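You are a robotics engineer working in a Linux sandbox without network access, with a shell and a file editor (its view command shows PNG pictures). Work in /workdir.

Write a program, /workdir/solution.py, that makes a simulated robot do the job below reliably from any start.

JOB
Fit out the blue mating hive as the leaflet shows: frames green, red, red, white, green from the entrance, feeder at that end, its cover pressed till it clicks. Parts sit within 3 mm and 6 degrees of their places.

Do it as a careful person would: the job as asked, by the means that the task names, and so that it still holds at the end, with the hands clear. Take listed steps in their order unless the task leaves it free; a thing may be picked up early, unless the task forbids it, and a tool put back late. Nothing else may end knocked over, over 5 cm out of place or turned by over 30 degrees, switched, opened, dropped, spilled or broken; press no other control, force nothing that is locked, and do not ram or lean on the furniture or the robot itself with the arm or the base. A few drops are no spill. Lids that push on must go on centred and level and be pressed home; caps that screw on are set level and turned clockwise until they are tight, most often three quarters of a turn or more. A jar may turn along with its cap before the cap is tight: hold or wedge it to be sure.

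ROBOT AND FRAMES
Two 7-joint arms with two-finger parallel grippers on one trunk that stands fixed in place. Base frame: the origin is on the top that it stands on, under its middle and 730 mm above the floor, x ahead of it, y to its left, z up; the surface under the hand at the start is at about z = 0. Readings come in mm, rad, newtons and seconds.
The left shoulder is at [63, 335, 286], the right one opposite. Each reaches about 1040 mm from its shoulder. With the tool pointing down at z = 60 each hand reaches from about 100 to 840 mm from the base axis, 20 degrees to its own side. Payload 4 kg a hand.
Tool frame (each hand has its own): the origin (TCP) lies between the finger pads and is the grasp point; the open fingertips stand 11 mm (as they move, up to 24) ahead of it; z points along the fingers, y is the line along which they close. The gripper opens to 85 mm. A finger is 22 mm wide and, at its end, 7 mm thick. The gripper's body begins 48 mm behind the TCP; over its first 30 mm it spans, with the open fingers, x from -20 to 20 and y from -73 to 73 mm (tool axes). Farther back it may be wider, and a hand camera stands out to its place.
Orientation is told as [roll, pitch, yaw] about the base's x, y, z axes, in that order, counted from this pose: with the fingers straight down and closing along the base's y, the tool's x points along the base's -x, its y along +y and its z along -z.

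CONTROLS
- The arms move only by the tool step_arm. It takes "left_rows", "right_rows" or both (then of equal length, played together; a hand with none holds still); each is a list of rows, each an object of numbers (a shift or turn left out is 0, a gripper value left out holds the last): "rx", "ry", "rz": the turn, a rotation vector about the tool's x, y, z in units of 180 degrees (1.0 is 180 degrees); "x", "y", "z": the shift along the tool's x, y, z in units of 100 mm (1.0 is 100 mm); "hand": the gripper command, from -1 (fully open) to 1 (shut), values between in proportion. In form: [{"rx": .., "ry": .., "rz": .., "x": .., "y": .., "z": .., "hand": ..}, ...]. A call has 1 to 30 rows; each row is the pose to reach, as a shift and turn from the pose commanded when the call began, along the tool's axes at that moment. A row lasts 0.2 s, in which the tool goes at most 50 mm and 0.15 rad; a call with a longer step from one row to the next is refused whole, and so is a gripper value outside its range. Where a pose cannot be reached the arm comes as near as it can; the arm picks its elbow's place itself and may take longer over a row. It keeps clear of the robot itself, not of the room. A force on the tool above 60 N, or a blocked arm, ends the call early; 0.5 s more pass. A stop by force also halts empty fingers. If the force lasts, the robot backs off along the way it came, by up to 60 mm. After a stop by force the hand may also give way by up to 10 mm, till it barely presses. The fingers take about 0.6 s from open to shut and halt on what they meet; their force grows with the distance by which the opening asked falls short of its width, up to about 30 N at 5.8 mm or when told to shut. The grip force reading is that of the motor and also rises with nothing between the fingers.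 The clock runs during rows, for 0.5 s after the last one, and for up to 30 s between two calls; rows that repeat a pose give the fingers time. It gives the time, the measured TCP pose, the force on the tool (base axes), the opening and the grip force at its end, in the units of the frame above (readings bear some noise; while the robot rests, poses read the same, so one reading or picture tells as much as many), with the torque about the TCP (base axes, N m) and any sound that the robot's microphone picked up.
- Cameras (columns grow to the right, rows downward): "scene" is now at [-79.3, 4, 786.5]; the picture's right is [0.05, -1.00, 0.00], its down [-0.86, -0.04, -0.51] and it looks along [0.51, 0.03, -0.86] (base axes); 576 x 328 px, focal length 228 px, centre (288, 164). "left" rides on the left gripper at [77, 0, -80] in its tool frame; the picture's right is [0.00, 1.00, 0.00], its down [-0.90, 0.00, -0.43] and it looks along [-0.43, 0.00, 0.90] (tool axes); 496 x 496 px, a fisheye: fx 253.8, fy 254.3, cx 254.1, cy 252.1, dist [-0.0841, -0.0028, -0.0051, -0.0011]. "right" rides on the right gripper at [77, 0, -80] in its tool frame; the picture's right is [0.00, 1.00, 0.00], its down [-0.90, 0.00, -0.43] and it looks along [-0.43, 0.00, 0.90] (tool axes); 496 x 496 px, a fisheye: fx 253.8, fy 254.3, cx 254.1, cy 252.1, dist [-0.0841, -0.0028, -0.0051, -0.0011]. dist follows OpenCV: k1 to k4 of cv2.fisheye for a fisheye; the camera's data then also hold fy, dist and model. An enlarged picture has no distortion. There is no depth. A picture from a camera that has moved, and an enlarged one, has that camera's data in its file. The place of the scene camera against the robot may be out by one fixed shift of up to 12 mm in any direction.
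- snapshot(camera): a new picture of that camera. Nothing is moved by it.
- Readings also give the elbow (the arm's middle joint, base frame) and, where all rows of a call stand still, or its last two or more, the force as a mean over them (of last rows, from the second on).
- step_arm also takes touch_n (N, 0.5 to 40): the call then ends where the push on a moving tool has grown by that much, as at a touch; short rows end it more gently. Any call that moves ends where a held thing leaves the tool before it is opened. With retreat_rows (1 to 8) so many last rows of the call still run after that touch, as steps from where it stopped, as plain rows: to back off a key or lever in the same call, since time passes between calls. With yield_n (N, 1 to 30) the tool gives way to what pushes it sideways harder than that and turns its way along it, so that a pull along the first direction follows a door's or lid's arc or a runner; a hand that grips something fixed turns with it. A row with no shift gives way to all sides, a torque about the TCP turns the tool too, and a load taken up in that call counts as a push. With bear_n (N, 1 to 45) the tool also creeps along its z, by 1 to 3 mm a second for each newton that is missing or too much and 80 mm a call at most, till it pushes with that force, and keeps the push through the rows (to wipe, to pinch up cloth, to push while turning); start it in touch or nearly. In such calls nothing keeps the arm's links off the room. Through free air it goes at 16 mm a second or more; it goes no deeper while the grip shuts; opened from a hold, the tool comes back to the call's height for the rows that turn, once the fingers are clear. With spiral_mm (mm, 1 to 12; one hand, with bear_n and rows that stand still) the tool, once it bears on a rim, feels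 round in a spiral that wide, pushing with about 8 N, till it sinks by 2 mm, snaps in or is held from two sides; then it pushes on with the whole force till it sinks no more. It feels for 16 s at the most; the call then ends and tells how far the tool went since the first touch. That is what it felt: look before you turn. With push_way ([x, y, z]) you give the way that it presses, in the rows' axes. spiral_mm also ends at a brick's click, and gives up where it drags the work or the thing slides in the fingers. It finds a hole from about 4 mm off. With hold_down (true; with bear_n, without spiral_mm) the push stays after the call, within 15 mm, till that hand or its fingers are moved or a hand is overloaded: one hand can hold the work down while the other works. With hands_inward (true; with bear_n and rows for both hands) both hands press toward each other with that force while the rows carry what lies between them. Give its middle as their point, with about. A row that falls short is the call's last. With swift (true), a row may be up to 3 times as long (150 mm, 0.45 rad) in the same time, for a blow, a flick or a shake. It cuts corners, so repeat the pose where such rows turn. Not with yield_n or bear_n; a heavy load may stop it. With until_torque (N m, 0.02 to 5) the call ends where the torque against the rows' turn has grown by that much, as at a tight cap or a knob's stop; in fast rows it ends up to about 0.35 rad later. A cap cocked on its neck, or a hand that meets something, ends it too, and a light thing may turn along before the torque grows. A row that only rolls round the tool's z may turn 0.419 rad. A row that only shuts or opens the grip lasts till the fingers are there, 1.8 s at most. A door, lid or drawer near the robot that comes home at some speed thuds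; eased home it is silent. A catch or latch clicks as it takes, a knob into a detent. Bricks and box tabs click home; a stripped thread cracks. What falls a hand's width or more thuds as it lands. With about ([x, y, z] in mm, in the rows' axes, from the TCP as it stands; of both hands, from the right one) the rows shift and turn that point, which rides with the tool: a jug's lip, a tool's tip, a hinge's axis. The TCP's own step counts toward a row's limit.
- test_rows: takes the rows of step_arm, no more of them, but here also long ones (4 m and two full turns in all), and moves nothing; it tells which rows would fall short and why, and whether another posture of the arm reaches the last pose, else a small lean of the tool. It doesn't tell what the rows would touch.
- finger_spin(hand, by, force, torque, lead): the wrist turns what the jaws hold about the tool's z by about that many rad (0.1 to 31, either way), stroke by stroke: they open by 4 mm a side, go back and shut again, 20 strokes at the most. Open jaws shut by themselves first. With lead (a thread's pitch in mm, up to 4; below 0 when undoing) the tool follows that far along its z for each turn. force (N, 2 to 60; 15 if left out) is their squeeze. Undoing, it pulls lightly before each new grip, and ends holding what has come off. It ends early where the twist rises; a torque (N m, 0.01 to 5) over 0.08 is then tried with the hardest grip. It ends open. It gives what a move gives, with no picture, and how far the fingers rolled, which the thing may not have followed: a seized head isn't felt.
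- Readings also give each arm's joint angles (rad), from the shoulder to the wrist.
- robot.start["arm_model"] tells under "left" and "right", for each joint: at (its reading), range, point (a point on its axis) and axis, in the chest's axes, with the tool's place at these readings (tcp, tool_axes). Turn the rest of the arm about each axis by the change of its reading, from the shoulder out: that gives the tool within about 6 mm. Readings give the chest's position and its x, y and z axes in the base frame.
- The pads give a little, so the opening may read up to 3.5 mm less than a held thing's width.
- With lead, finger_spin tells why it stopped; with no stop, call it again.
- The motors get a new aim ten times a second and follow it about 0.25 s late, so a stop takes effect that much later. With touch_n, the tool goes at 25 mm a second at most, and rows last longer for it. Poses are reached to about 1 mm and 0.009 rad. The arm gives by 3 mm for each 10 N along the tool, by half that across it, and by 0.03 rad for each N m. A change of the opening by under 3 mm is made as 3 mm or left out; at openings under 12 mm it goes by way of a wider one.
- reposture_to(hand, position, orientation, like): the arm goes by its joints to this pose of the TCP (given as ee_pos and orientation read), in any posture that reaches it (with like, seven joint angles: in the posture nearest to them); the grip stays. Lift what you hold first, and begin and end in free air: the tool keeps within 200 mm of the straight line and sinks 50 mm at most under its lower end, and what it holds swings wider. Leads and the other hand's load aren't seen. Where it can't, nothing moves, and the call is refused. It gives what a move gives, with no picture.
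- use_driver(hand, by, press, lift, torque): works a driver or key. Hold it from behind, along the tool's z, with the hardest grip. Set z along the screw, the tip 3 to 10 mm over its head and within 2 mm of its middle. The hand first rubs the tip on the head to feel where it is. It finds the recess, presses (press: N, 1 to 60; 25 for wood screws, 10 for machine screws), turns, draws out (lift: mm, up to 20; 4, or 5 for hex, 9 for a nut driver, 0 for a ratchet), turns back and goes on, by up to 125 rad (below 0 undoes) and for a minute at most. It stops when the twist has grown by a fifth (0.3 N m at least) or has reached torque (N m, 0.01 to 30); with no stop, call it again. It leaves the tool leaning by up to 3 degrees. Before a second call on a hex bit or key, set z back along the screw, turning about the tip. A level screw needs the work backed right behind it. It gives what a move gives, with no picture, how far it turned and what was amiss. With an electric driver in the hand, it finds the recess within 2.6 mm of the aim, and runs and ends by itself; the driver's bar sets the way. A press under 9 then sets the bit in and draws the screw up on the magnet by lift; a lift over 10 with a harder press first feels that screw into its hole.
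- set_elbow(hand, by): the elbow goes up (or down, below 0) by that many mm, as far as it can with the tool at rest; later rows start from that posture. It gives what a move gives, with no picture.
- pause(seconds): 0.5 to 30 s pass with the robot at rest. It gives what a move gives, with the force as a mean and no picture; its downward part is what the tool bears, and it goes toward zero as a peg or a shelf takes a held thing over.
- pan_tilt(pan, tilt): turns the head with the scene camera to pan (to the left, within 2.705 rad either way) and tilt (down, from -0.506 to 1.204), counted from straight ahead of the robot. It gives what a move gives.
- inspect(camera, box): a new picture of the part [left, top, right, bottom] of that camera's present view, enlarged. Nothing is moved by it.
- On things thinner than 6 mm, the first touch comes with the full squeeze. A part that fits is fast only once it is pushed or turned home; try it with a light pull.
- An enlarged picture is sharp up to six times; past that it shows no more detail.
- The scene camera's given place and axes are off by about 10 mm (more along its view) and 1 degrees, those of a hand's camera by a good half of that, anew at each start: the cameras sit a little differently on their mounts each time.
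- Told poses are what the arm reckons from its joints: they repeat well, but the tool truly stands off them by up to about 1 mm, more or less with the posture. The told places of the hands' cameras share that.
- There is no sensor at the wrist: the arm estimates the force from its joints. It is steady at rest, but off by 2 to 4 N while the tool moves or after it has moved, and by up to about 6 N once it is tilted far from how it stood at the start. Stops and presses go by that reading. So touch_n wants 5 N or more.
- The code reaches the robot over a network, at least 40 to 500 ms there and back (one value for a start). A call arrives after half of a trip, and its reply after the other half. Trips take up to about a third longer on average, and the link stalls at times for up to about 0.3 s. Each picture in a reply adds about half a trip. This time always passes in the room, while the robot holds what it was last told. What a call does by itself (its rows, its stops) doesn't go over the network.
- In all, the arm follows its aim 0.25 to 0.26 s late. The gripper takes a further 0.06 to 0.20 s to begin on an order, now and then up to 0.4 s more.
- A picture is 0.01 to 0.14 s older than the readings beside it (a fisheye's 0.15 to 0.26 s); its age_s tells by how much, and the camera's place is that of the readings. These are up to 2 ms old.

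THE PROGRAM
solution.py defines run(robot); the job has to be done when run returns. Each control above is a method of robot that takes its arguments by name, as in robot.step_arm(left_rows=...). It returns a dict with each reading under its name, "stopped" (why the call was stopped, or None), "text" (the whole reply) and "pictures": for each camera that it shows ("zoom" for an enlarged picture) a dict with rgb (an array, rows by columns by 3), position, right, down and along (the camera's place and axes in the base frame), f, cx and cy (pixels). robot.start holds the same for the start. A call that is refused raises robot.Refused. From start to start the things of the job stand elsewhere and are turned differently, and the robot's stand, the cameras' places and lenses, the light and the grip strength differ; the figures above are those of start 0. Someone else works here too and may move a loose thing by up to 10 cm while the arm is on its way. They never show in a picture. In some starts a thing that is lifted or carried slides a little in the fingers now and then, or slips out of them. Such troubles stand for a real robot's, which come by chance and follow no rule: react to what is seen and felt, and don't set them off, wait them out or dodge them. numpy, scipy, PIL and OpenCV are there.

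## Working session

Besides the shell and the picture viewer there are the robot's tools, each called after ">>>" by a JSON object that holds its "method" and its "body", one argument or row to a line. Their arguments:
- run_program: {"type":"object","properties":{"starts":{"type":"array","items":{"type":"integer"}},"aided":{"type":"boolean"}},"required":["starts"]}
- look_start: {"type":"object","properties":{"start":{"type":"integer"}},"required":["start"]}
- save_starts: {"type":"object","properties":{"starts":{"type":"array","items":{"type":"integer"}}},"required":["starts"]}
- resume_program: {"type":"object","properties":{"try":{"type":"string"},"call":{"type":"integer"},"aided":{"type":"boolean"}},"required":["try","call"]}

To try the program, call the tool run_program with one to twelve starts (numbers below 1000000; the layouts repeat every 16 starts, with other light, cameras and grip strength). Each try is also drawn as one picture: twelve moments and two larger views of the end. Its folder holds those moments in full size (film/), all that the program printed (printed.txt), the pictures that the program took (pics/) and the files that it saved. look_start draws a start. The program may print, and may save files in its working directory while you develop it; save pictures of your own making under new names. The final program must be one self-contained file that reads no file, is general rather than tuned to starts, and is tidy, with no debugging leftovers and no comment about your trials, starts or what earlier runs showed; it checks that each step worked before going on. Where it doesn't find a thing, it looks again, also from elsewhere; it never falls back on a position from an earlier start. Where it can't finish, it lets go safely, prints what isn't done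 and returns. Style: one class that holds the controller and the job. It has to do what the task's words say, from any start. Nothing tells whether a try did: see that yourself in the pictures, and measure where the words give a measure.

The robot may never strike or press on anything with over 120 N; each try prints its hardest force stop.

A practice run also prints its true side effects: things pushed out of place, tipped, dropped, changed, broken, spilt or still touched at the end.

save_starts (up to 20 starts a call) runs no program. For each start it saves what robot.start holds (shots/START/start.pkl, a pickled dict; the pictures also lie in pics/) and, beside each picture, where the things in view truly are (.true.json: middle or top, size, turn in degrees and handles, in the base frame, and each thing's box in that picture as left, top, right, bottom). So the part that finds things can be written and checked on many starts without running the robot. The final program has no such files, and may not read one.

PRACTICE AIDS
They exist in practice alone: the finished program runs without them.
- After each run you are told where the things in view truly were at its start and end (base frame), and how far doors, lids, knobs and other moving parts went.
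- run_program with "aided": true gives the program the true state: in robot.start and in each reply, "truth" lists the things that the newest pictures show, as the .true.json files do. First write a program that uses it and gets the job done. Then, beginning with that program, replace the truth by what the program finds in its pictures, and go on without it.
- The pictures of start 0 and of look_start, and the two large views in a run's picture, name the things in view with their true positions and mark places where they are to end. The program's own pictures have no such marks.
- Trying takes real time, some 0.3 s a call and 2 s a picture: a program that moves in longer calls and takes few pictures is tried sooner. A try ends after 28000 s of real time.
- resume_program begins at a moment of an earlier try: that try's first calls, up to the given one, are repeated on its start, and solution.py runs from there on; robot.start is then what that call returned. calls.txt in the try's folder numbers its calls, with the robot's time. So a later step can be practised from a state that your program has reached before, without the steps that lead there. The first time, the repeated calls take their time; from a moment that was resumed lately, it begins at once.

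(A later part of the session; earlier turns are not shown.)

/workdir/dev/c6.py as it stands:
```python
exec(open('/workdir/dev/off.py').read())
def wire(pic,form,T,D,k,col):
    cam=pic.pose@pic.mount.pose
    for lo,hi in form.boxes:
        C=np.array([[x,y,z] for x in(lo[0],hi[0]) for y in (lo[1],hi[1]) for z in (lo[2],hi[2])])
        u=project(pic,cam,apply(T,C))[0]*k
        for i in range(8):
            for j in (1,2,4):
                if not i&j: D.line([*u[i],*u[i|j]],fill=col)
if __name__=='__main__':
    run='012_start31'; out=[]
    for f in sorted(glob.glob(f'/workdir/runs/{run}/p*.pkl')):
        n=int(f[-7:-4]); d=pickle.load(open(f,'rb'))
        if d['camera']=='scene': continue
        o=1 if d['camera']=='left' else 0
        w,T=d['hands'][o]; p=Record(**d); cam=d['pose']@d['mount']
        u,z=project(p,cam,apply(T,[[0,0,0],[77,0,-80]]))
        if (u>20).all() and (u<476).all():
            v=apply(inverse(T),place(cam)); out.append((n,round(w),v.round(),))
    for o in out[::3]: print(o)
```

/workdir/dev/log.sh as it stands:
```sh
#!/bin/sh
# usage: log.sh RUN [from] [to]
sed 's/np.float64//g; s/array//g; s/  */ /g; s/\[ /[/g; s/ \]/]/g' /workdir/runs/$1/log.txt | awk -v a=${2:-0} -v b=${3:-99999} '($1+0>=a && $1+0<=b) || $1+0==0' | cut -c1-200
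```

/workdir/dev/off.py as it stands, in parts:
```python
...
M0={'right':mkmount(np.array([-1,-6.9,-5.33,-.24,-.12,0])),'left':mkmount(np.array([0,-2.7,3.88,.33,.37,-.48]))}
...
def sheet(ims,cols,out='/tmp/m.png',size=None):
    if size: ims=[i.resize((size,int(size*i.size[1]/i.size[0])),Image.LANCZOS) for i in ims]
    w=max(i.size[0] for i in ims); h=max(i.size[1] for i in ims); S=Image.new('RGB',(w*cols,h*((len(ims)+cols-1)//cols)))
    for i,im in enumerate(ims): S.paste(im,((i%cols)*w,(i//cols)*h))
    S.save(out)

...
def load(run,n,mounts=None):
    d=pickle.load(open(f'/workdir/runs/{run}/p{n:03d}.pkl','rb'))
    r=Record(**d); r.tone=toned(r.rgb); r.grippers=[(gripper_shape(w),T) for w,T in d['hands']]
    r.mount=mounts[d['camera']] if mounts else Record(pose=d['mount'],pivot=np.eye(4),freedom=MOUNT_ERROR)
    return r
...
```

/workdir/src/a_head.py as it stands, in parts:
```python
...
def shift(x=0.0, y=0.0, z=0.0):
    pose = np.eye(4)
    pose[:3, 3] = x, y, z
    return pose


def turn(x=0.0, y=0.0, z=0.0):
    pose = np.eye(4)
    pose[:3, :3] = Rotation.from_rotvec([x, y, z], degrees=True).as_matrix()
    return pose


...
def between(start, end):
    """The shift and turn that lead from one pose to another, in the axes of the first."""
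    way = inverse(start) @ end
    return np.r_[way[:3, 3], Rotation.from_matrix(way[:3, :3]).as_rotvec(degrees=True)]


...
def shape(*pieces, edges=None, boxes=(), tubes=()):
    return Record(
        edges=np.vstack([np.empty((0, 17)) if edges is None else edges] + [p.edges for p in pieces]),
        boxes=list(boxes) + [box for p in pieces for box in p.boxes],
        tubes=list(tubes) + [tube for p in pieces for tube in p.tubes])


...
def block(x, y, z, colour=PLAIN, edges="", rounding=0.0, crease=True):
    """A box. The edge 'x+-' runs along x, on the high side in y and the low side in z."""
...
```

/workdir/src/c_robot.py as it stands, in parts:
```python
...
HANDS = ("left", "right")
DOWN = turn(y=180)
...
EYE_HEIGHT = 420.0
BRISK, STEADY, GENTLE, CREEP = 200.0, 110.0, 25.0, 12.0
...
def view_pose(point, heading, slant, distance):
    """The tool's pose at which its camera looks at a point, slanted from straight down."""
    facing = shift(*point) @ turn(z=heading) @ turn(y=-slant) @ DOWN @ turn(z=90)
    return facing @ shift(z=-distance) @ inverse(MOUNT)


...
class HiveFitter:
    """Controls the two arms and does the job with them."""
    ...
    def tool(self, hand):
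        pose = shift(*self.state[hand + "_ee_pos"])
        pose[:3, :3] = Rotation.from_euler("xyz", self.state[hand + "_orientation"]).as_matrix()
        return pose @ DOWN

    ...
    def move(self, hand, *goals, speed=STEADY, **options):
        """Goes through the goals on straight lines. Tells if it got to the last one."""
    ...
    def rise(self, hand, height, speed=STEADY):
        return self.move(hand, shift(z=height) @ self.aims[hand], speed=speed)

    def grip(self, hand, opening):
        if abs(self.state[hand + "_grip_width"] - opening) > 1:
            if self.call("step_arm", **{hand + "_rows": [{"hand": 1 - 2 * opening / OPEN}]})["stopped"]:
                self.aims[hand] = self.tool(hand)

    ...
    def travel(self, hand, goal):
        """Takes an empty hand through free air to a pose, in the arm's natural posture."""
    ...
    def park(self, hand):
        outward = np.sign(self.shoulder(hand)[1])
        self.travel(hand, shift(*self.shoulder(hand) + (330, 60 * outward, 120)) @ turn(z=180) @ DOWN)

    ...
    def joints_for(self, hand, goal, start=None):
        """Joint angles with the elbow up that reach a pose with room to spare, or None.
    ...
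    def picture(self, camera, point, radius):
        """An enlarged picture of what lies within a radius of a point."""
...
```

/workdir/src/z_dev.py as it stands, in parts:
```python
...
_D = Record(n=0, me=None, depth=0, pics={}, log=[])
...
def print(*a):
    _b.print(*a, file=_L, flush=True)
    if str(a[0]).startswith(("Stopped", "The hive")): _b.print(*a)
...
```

View /tmp/m.png

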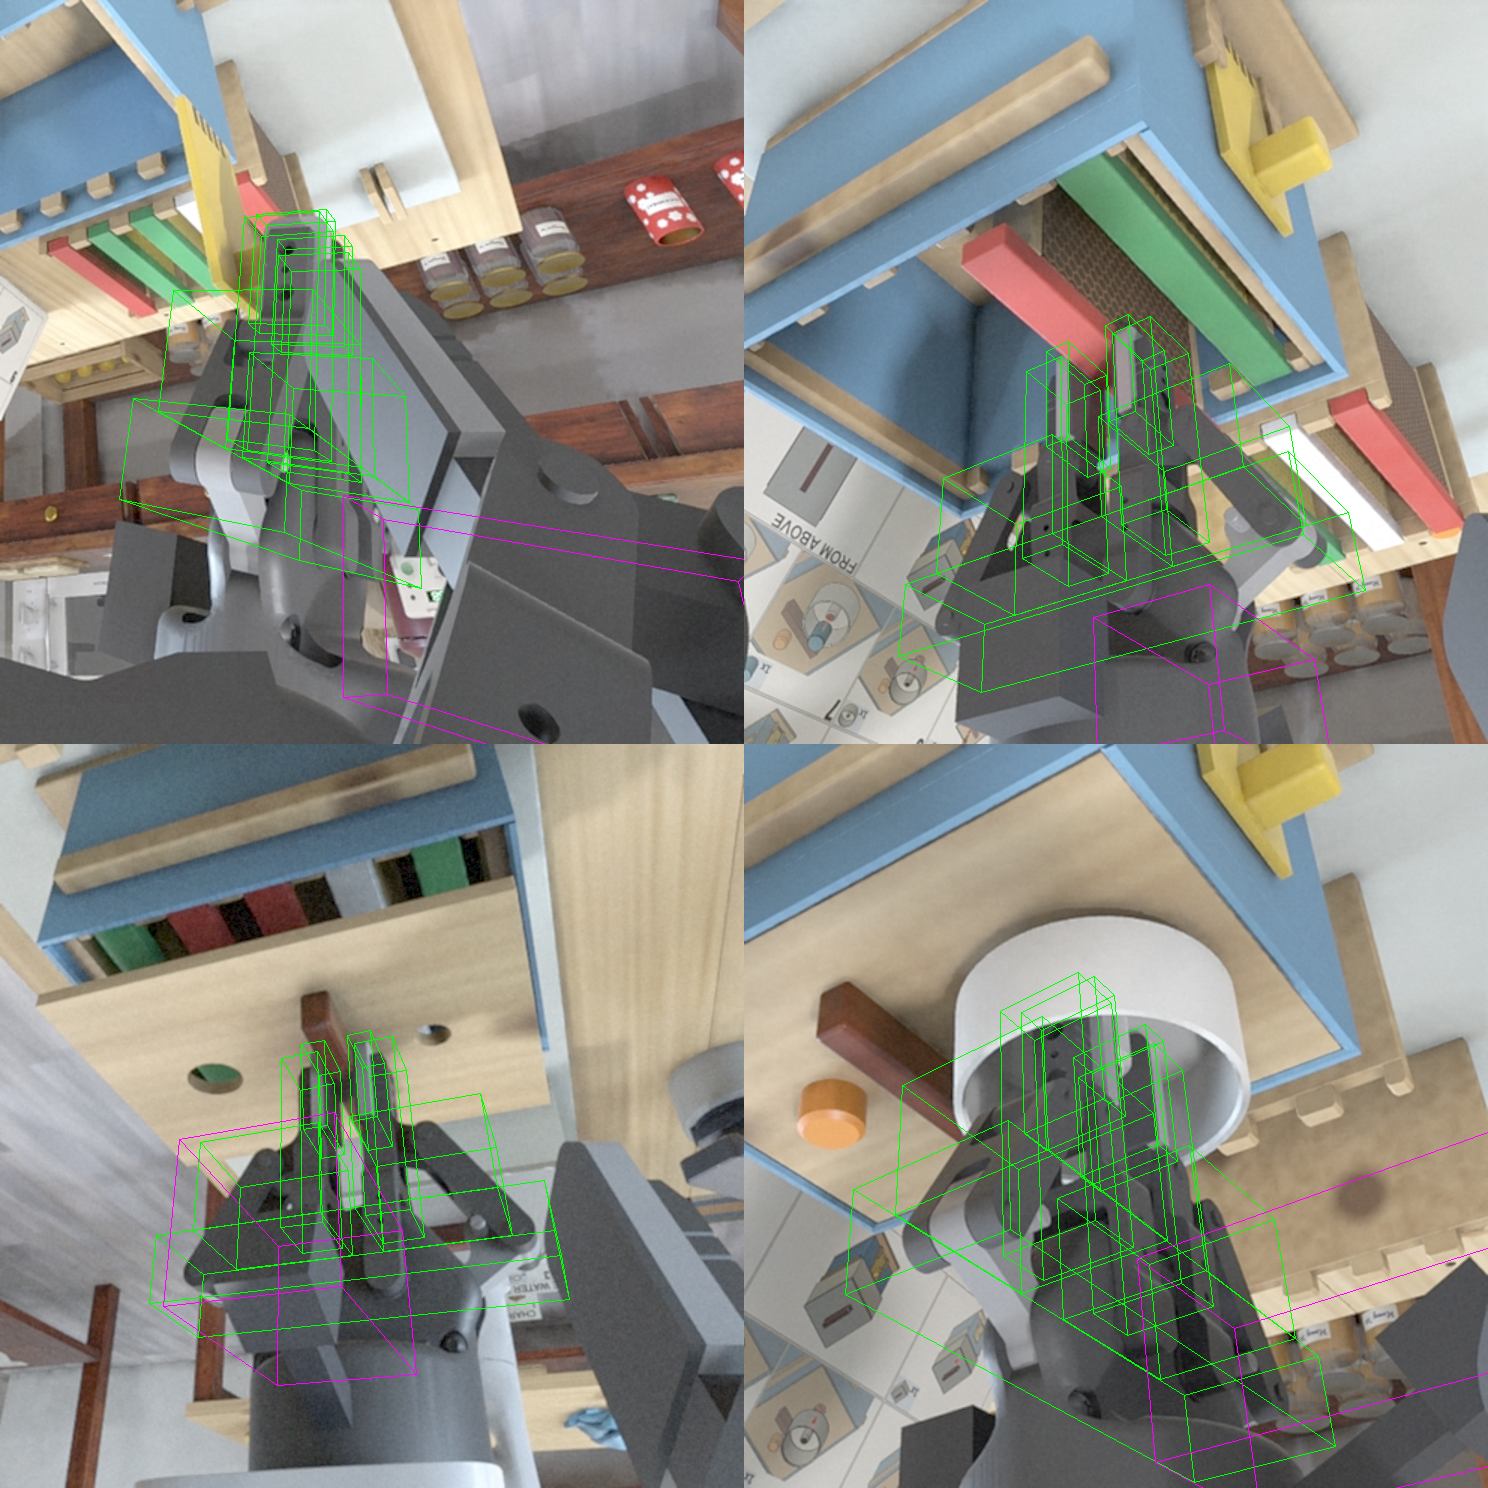

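```bash
cd /workdir && ls runs/012_start31/film; python3 -c "
from PIL import Image
import glob
fs=sorted(glob.glob('runs/012_start31/film/*.png'))
ims=[Image.open(f).convert('RGB') for f in fs]
print([i.size for i in ims])
S=Image.new('RGB',(1400,1050))
for k,i in enumerate((1,4,7,9)):
    im=ims[i]; w,h=im.size
    S.paste(im.resize((700,int(700*h/w))).point(lambda v:int(255*(v/255)**.7)),((k%2)*700,(k//2)*525))
S.save('/tmp/m.png')"
```

```text
00_0s.png
01_32s.png
02_60s.png
03_106s.png
04_136s.png
05_172s.png
06_215s.png
07_272s.png
08_339s.png
09_477s.png
10_594s.png
11_703s.png
[(640, 400), (640, 400), (640, 400), (640, 400), (640, 400), (640, 400), (640, 400), (640, 400), (640, 400), (640, 400), (640, 400), (640, 400)]
```

View /tmp/m.png

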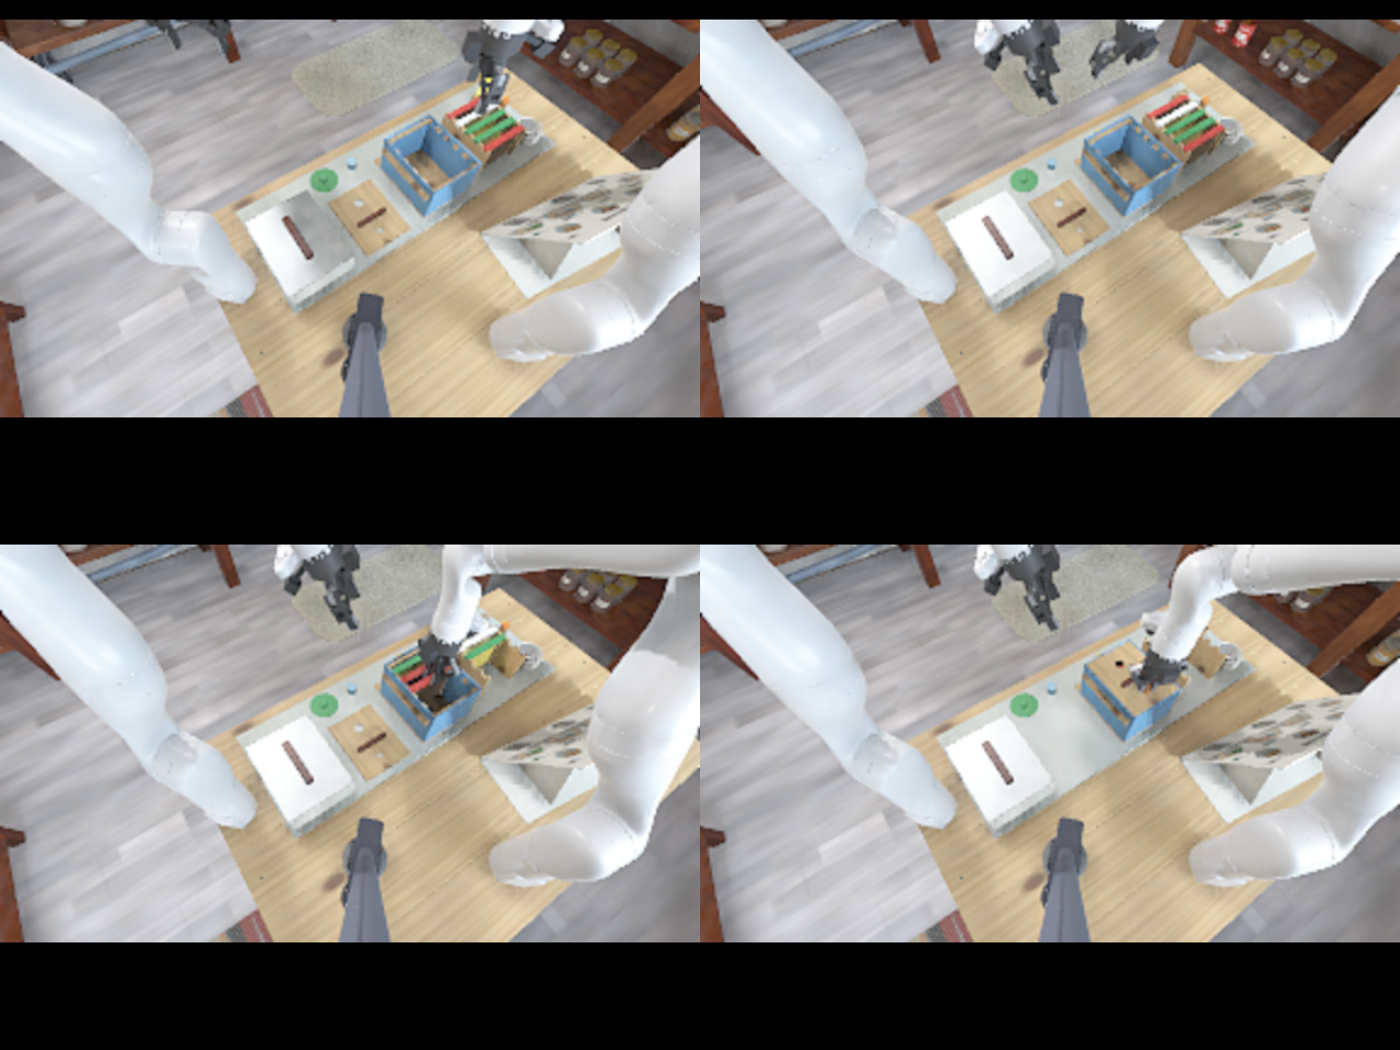

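```bash
cd /workdir && cat src/a_head.py src/b_sight.py src/c_robot.py src/z_dev.py > solution.py && cat >> solution.py <<'E'

def run(robot):
    s = HiveFitter(robot); _D.me = s
    for h in HANDS: s.rise(h, max(EYE_HEIGHT - s.aims[h][2, 3], 0), BRISK)
    for h in HANDS: s.park(h)
    P = np.array([450., -60, 350])
    for yaw in (0, 90, 45):
        s.travel("right", shift(*P) @ turn(z=yaw + 90) @ DOWN)
        s.grip("right", 30 if yaw else 85)
        c = P + (0, 0, 75)
        s.travel("left", view_pose(c, 90, 80, 330)); p = s.picture("left", c, 150); print(yaw, p.index)
    s.park("left"); s.park("right")
    P = np.array([450., 0, 330])
    for half in (45, 88):
        R = shift(*P) @ turn(x=half) @ turn(z=-90) @ DOWN
        L = shift(*P) @ turn(x=-half) @ turn(z=0) @ DOWN
        if R[2, 0] < 0: R = R @ turn(z=180)
        print(half, s.joints_for("right", R), s.joints_for("left", L))
        s.grip("right", 28); s.grip("left", 42)
        s.travel("right", R @ shift(z=-22)); s.travel("left", L @ shift(z=-160))
        for d in (80, 42, 30, 22):
            ok = s.move("left", L @ shift(z=-d), speed=GENTLE, touch_n=7)
            print(half, d, ok, between(s.tool("left"), L), between(s.tool("right"), R), s.state["left_joint angles"], s.state["right_joint angles"])
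        p = s.picture("left", P, 80); p = s.picture("right", P, 80); p = s.picture("scene", P, 200); print(p.index)
        s.move("left", L @ shift(z=-160))
        s.park("left"); s.park("right")
E
```

```text
(no output)
```

>>> {"method": "run_program", "body": {
  "starts": [0]
}}

```text
start 0: the program ran to its end; ended at 125 s after 46 calls; force stops 0; side effects: none; picture: runs/013_start0/film.png
truly, at the start (base frame, mm): entrance gate middle [819.0, -234.0, 57.0], turned 135.0 degrees; foundation frame middle [580.0, -255.0, 69.0], turned 135.0 degrees; brood frame middle [654.0, -180.0, 69.0], turned 135.0 degrees; brood frame middle [555.0, -279.0, 69.0], turned 135.0 degrees; honey store frame middle [629.0, -205.0, 69.0], turned 135.0 degrees; foundation frame middle [605.0, -230.0, 69.0], turned 135.0 degrees; crown board middle [304.0, 42.0, 25.0], turned 135.0 degrees; queen cage middle [750.0, -304.0, 47.0], turned 135.0 degrees; syrup feeder middle [672.0, -382.0, 35.0], turned 135.0 degrees; bee guard middle [460.0, 120.0, 25.0], turned 135.0 degrees; hive roof middle [170.0, 191.0, 64.0], turned 135.0 degrees; feeder cover middle [392.0, 187.0, 22.0], turned 135.0 degrees; mating hive middle [460.0, -78.0, 79.0], turned 135.0 degrees; hive leaflet middle [382.0, -475.0, 133.0], turned 144.0 degrees; hive board middle [456.0, -39.0, 60.0], turned 135.0 degrees
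truly, at the end (base frame, mm): entrance gate middle [819.0, -234.0, 57.0], turned 135.0 degrees; foundation frame middle [580.0, -255.0, 69.0], turned 135.0 degrees; brood frame middle [654.0, -180.0, 69.0], turned 135.0 degrees; brood frame middle [555.0, -279.0, 69.0], turned 135.0 degrees; honey store frame middle [629.0, -205.0, 69.0], turned 135.0 degrees; foundation frame middle [605.0, -230.0, 69.0], turned 135.0 degrees; crown board middle [304.0, 42.0, 25.0], turned 135.0 degrees; queen cage middle [750.0, -304.0, 47.0], turned 135.0 degrees; syrup feeder middle [672.0, -382.0, 35.0], turned 135.0 degrees; bee guard middle [460.0, 120.0, 25.0], turned 135.0 degrees; hive roof middle [170.0, 191.0, 64.0], turned 135.0 degrees; feeder cover middle [392.0, 187.0, 22.0], turned 135.0 degrees; hive leaflet middle [382.0, -475.0, 133.0], turned 144.0 degrees
```

```bash
cd /workdir && dev/log.sh 013_start0; cat > dev/c8.py <<'E'
exec(open('/workdir/dev/c6.py').read().split("if __name__")[0])
run='013_start0'; ims=[]
M=M0|{'scene':Record(pose=np.eye(4))}
for f in sorted(glob.glob(f'/workdir/runs/{run}/p*.pkl')):
    p=load(run,int(f[-7:-4]),M); k=1.1
    im=Image.fromarray(p.rgb).resize((int(p.rgb.shape[1]*k),int(p.rgb.shape[0]*k)),Image.BICUBIC); im=im.point(lambda v:int(255*(v/255)**.6)); D=ImageDraw.Draw(im)
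    if len(ims)<3:
        form,T=p.grippers[1]
        wire(p,form,T,D,k,(0,255,0)); wire(p,block((20,100),(-22,22),(-110,-65)),T,D,k,(255,0,255))
    ims.append(im)
sheet(ims,3,size=520)
E
python3 dev/c8.py
```

```text
 26.6 MOVE SHORT left [205.66 344.35 -195.03 27.79 -28.19 54.24] [0.852, 0.436, 0.546, 0.981, 0.01, 2.049, 0.185] [1.0, 0.4, 0.6]
 26.6 TRAVEL left [205.66 344.35 -195.03 27.79 -28.19 54.24] [0.852, 0.436, 0.546, 0.981, 0.01, 2.049, 0.185]
0 7
 34.1 MOVE SHORT left [207.6 340.35 -194.71 27.39 -28.31 54.] [0.829, 0.435, 0.492, 0.974, 0.028, 2.051, 0.168] [1.0, 0.1, -0.9]
 34.1 TRAVEL left [207.6 340.35 -194.71 27.39 -28.31 54.] [0.829, 0.435, 0.492, 0.974, 0.028, 2.051, 0.168]
90 11
 38.0 MOVE SHORT left [206.09 337.73 -193.52 27.36 -28.32 53.95] [0.833, 0.44, 0.49, 0.965, 0.024, 2.054, 0.164] [0.5, -0.3, -0.2]
 38.0 TRAVEL left [206.09 337.73 -193.52 27.36 -28.32 53.95] [0.833, 0.44, 0.49, 0.965, 0.024, 2.054, 0.164]
45 14
45 [0.27 0.3 0. 1.73 -0.89 1.06 1.73] None
 60.6 TRAVEL left [-0.1 -0.28 -0.34 0.02 -0.2 0.04] [2.288, -0.915, 1.152, 1.527, 0.433, 1.278, 2.18]
45 80 True [-0.58 0.46 79.97 0.02 -0.2 0.04] [-0.11 0.01 21.99 -0.04 -0.09 0.15] [2.395, -0.93, 1.262, 1.665, 0.503, 1.068, 2.121] [0.199, 0.276, -0.049, 1.71, -0.859, 1.108, 1.714]
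45 42 True [-0.15 -0.02 42. 0.02 -0.2 0.04] [-0.11 0.01 21.99 -0.04 -0.09 0.15] [2.457, -0.939, 1.328, 1.714, 0.543, 0.974, 2.091] [0.199, 0.276, -0.049, 1.71, -0.859, 1.108, 1.714]
45 30 True [-0.2 -0.15 29.27 0.02 -0.2 0.04] [-0.11 0.01 21.99 -0.04 -0.09 0.15] [2.478, -0.941, 1.351, 1.73, 0.557, 0.942, 2.079] [0.199, 0.276, -0.049, 1.71, -0.859, 1.108, 1.714]
45 22 True [-0.38 -0.43 21.92 0.02 -0.2 0.04] [-0.11 0.01 21.99 -0.04 -0.09 0.15] [2.492, -0.942, 1.365, 1.737, 0.565, 0.925, 2.073] [0.199, 0.276, -0.049, 1.71, -0.859, 1.108, 1.714]
27
88 [0.05 0.64 0. 2.04 -1.6 1.52 2.69] [0.05 0.64 0. 2.04 1.54 -1.52 1.11]
88 80 True [-0.17 0.39 80.16 -0.06 -0.12 0.11] [-0.19 -0.12 22.12 -0.22 0.11 0.11] [-0.194, 0.642, -0.056, 2.026, -1.407, 1.58, -2.044] [-0.024, 0.641, -0.026, 2.04, -1.541, 1.527, 2.681]
88 42 True [0.02 0.28 41.93 -0.06 -0.11 -0.] [-0.19 -0.12 22.12 -0.22 0.11 0.11] [-0.12, 0.644, -0.091, 2.039, -1.487, 1.515, -2.035] [-0.024, 0.641, -0.026, 2.04, -1.541, 1.527, 2.681]
88 30 True [-0.06 0.37 30.53 -0.06 -0.11 -0.] [-0.19 -0.12 22.12 -0.22 0.11 0.11] [-0.099, 0.644, -0.101, 2.04, -1.511, 1.496, -2.033] [-0.024, 0.641, -0.026, 2.04, -1.541, 1.527, 2.681]
88 22 True [-0.35 -0.04 21.91 -0.06 -0.12 0.11] [-0.19 -0.12 22.12 -0.22 0.11 0.11] [-0.084, 0.646, -0.108, 2.042, -1.529, 1.482, -2.03] [-0.024, 0.641, -0.026, 2.04, -1.541, 1.527, 2.681]
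40
```

View /tmp/m.png

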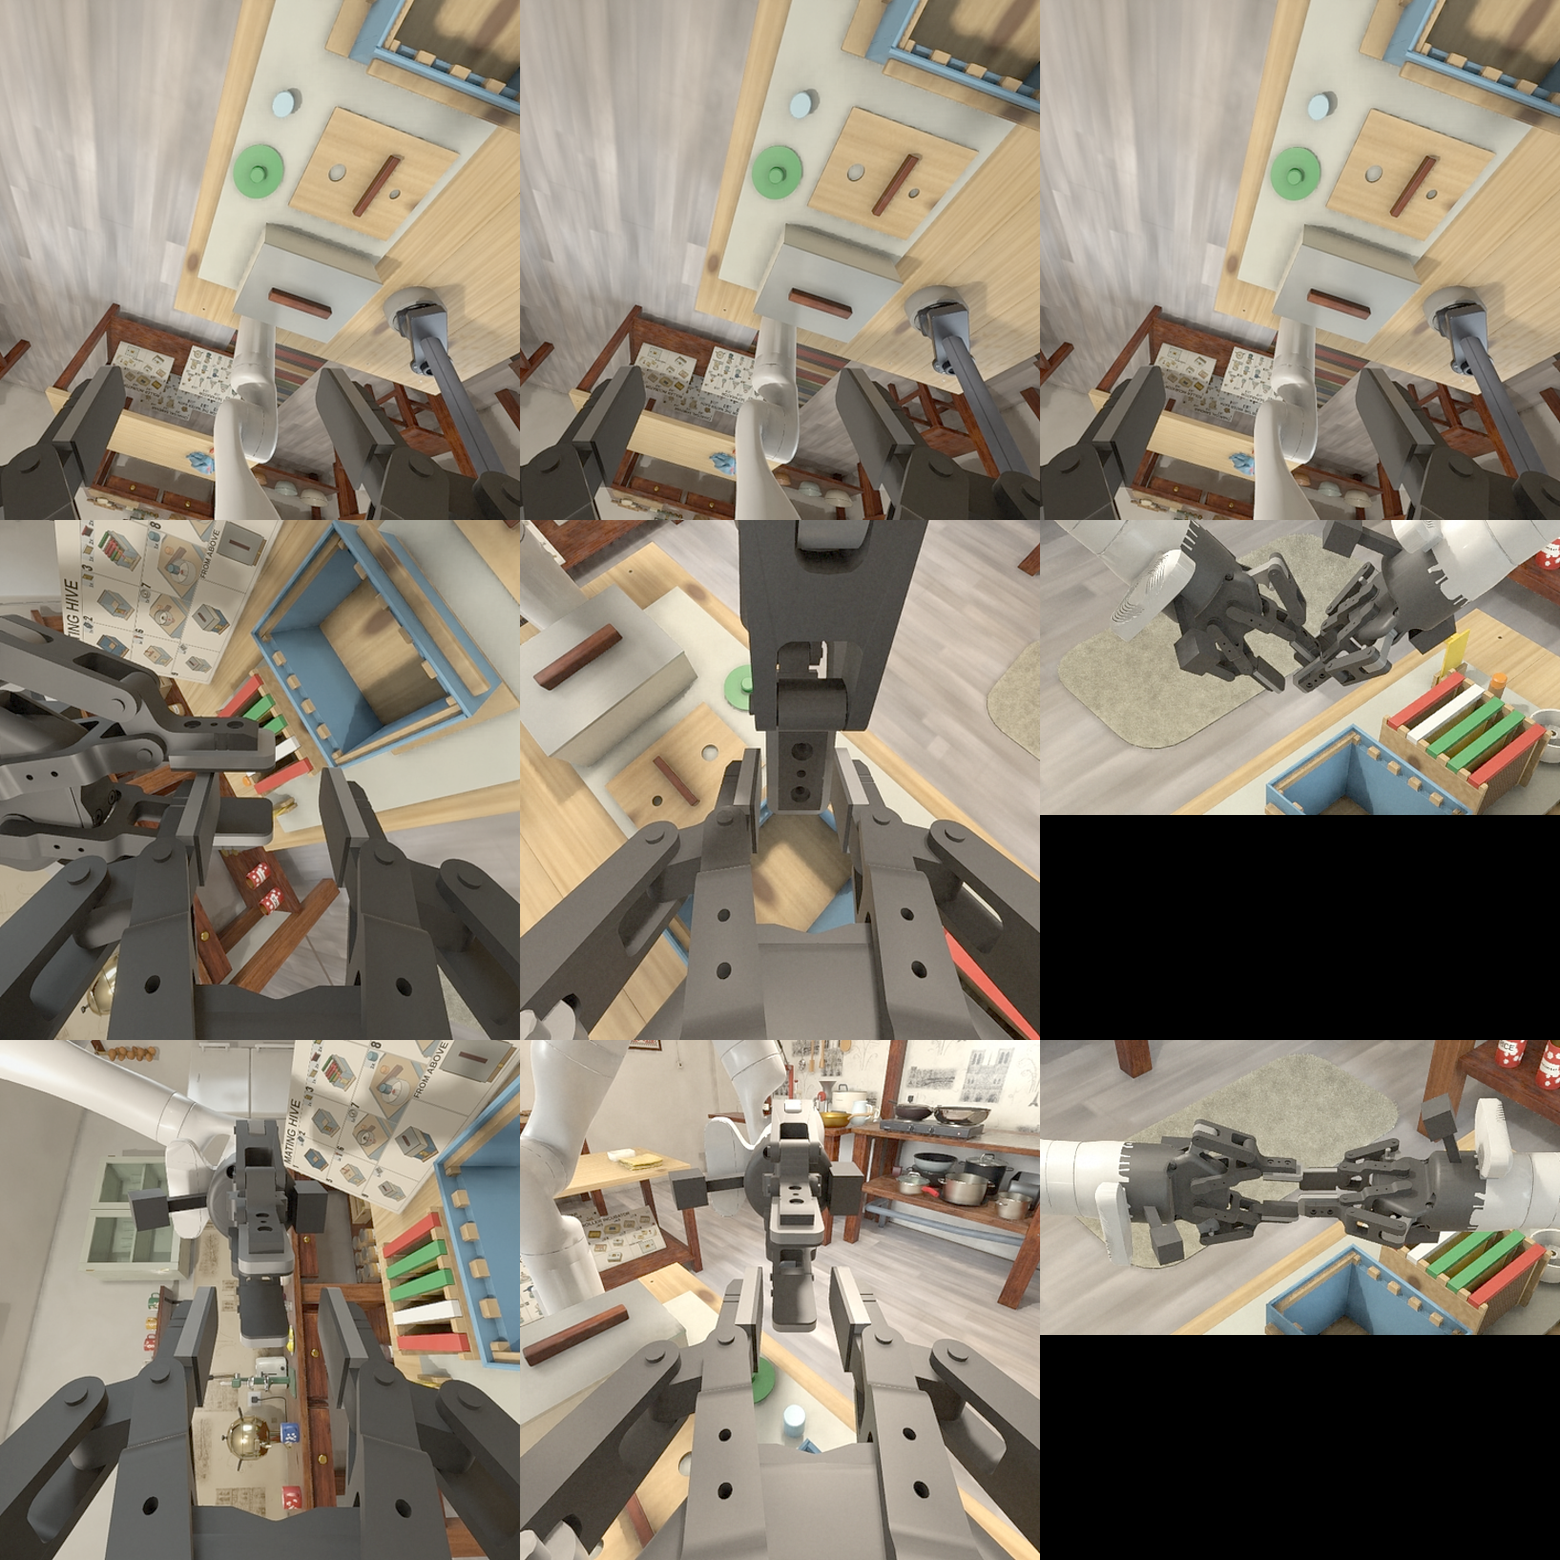

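```bash
cd /workdir && cat > dev/c8.py <<'E'
exec(open('/workdir/dev/c6.py').read().split("if __name__")[0])
run='013_start0'; ims=[]
M=M0|{'scene':Record(pose=np.eye(4))}
def boxes(): return shape(block((20,96),(-16,16),(-112,-78)),block((-64,-20),(-16,16),(-112,-70)))
for r,n,o in (('013_start0',38,1),('013_start0',39,0),('012_start31',49,1),('012_start31',123,1),('012_start31',254,0),('012_start31',329,1)):
    p=load(r,n,M if r==run else None); k=1.3
    im=Image.fromarray(p.rgb).resize((int(p.rgb.shape[1]*k),int(p.rgb.shape[0]*k)),Image.BICUBIC); im=im.point(lambda v:int(255*(v/255)**.6)); D=ImageDraw.Draw(im)
    form,T=p.grippers[o]
    wire(p,boxes(),T,D,k,(255,0,255))
    ims.append(im)
sheet(ims,3,size=520)
E
python3 dev/c8.py; python3 - <<'E'
import pickle,glob
s=pickle.load(open(glob.glob('/workdir/shots/*/start.pkl')[0],'rb'))
for h in ('left','right'): print(s['arm_model'][h]['range'], s['arm_model'][h]['point'][1])
E
```

```text
[[-3.05433, 3.05433], [-2.19911, 2.19911], [-3.05433, 3.05433], [0.03491, 2.53073], [-3.05433, 3.05433], [-2.04204, 2.04204], [-3.05433, 3.05433]] [61.7, 335.1, 0.0]
[[-3.05433, 3.05433], [-2.19911, 2.19911], [-3.05433, 3.05433], [0.03491, 2.53073], [-3.05433, 3.05433], [-2.04204, 2.04204], [-3.05433, 3.05433]] [61.6, -335.1, 0.0]
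```

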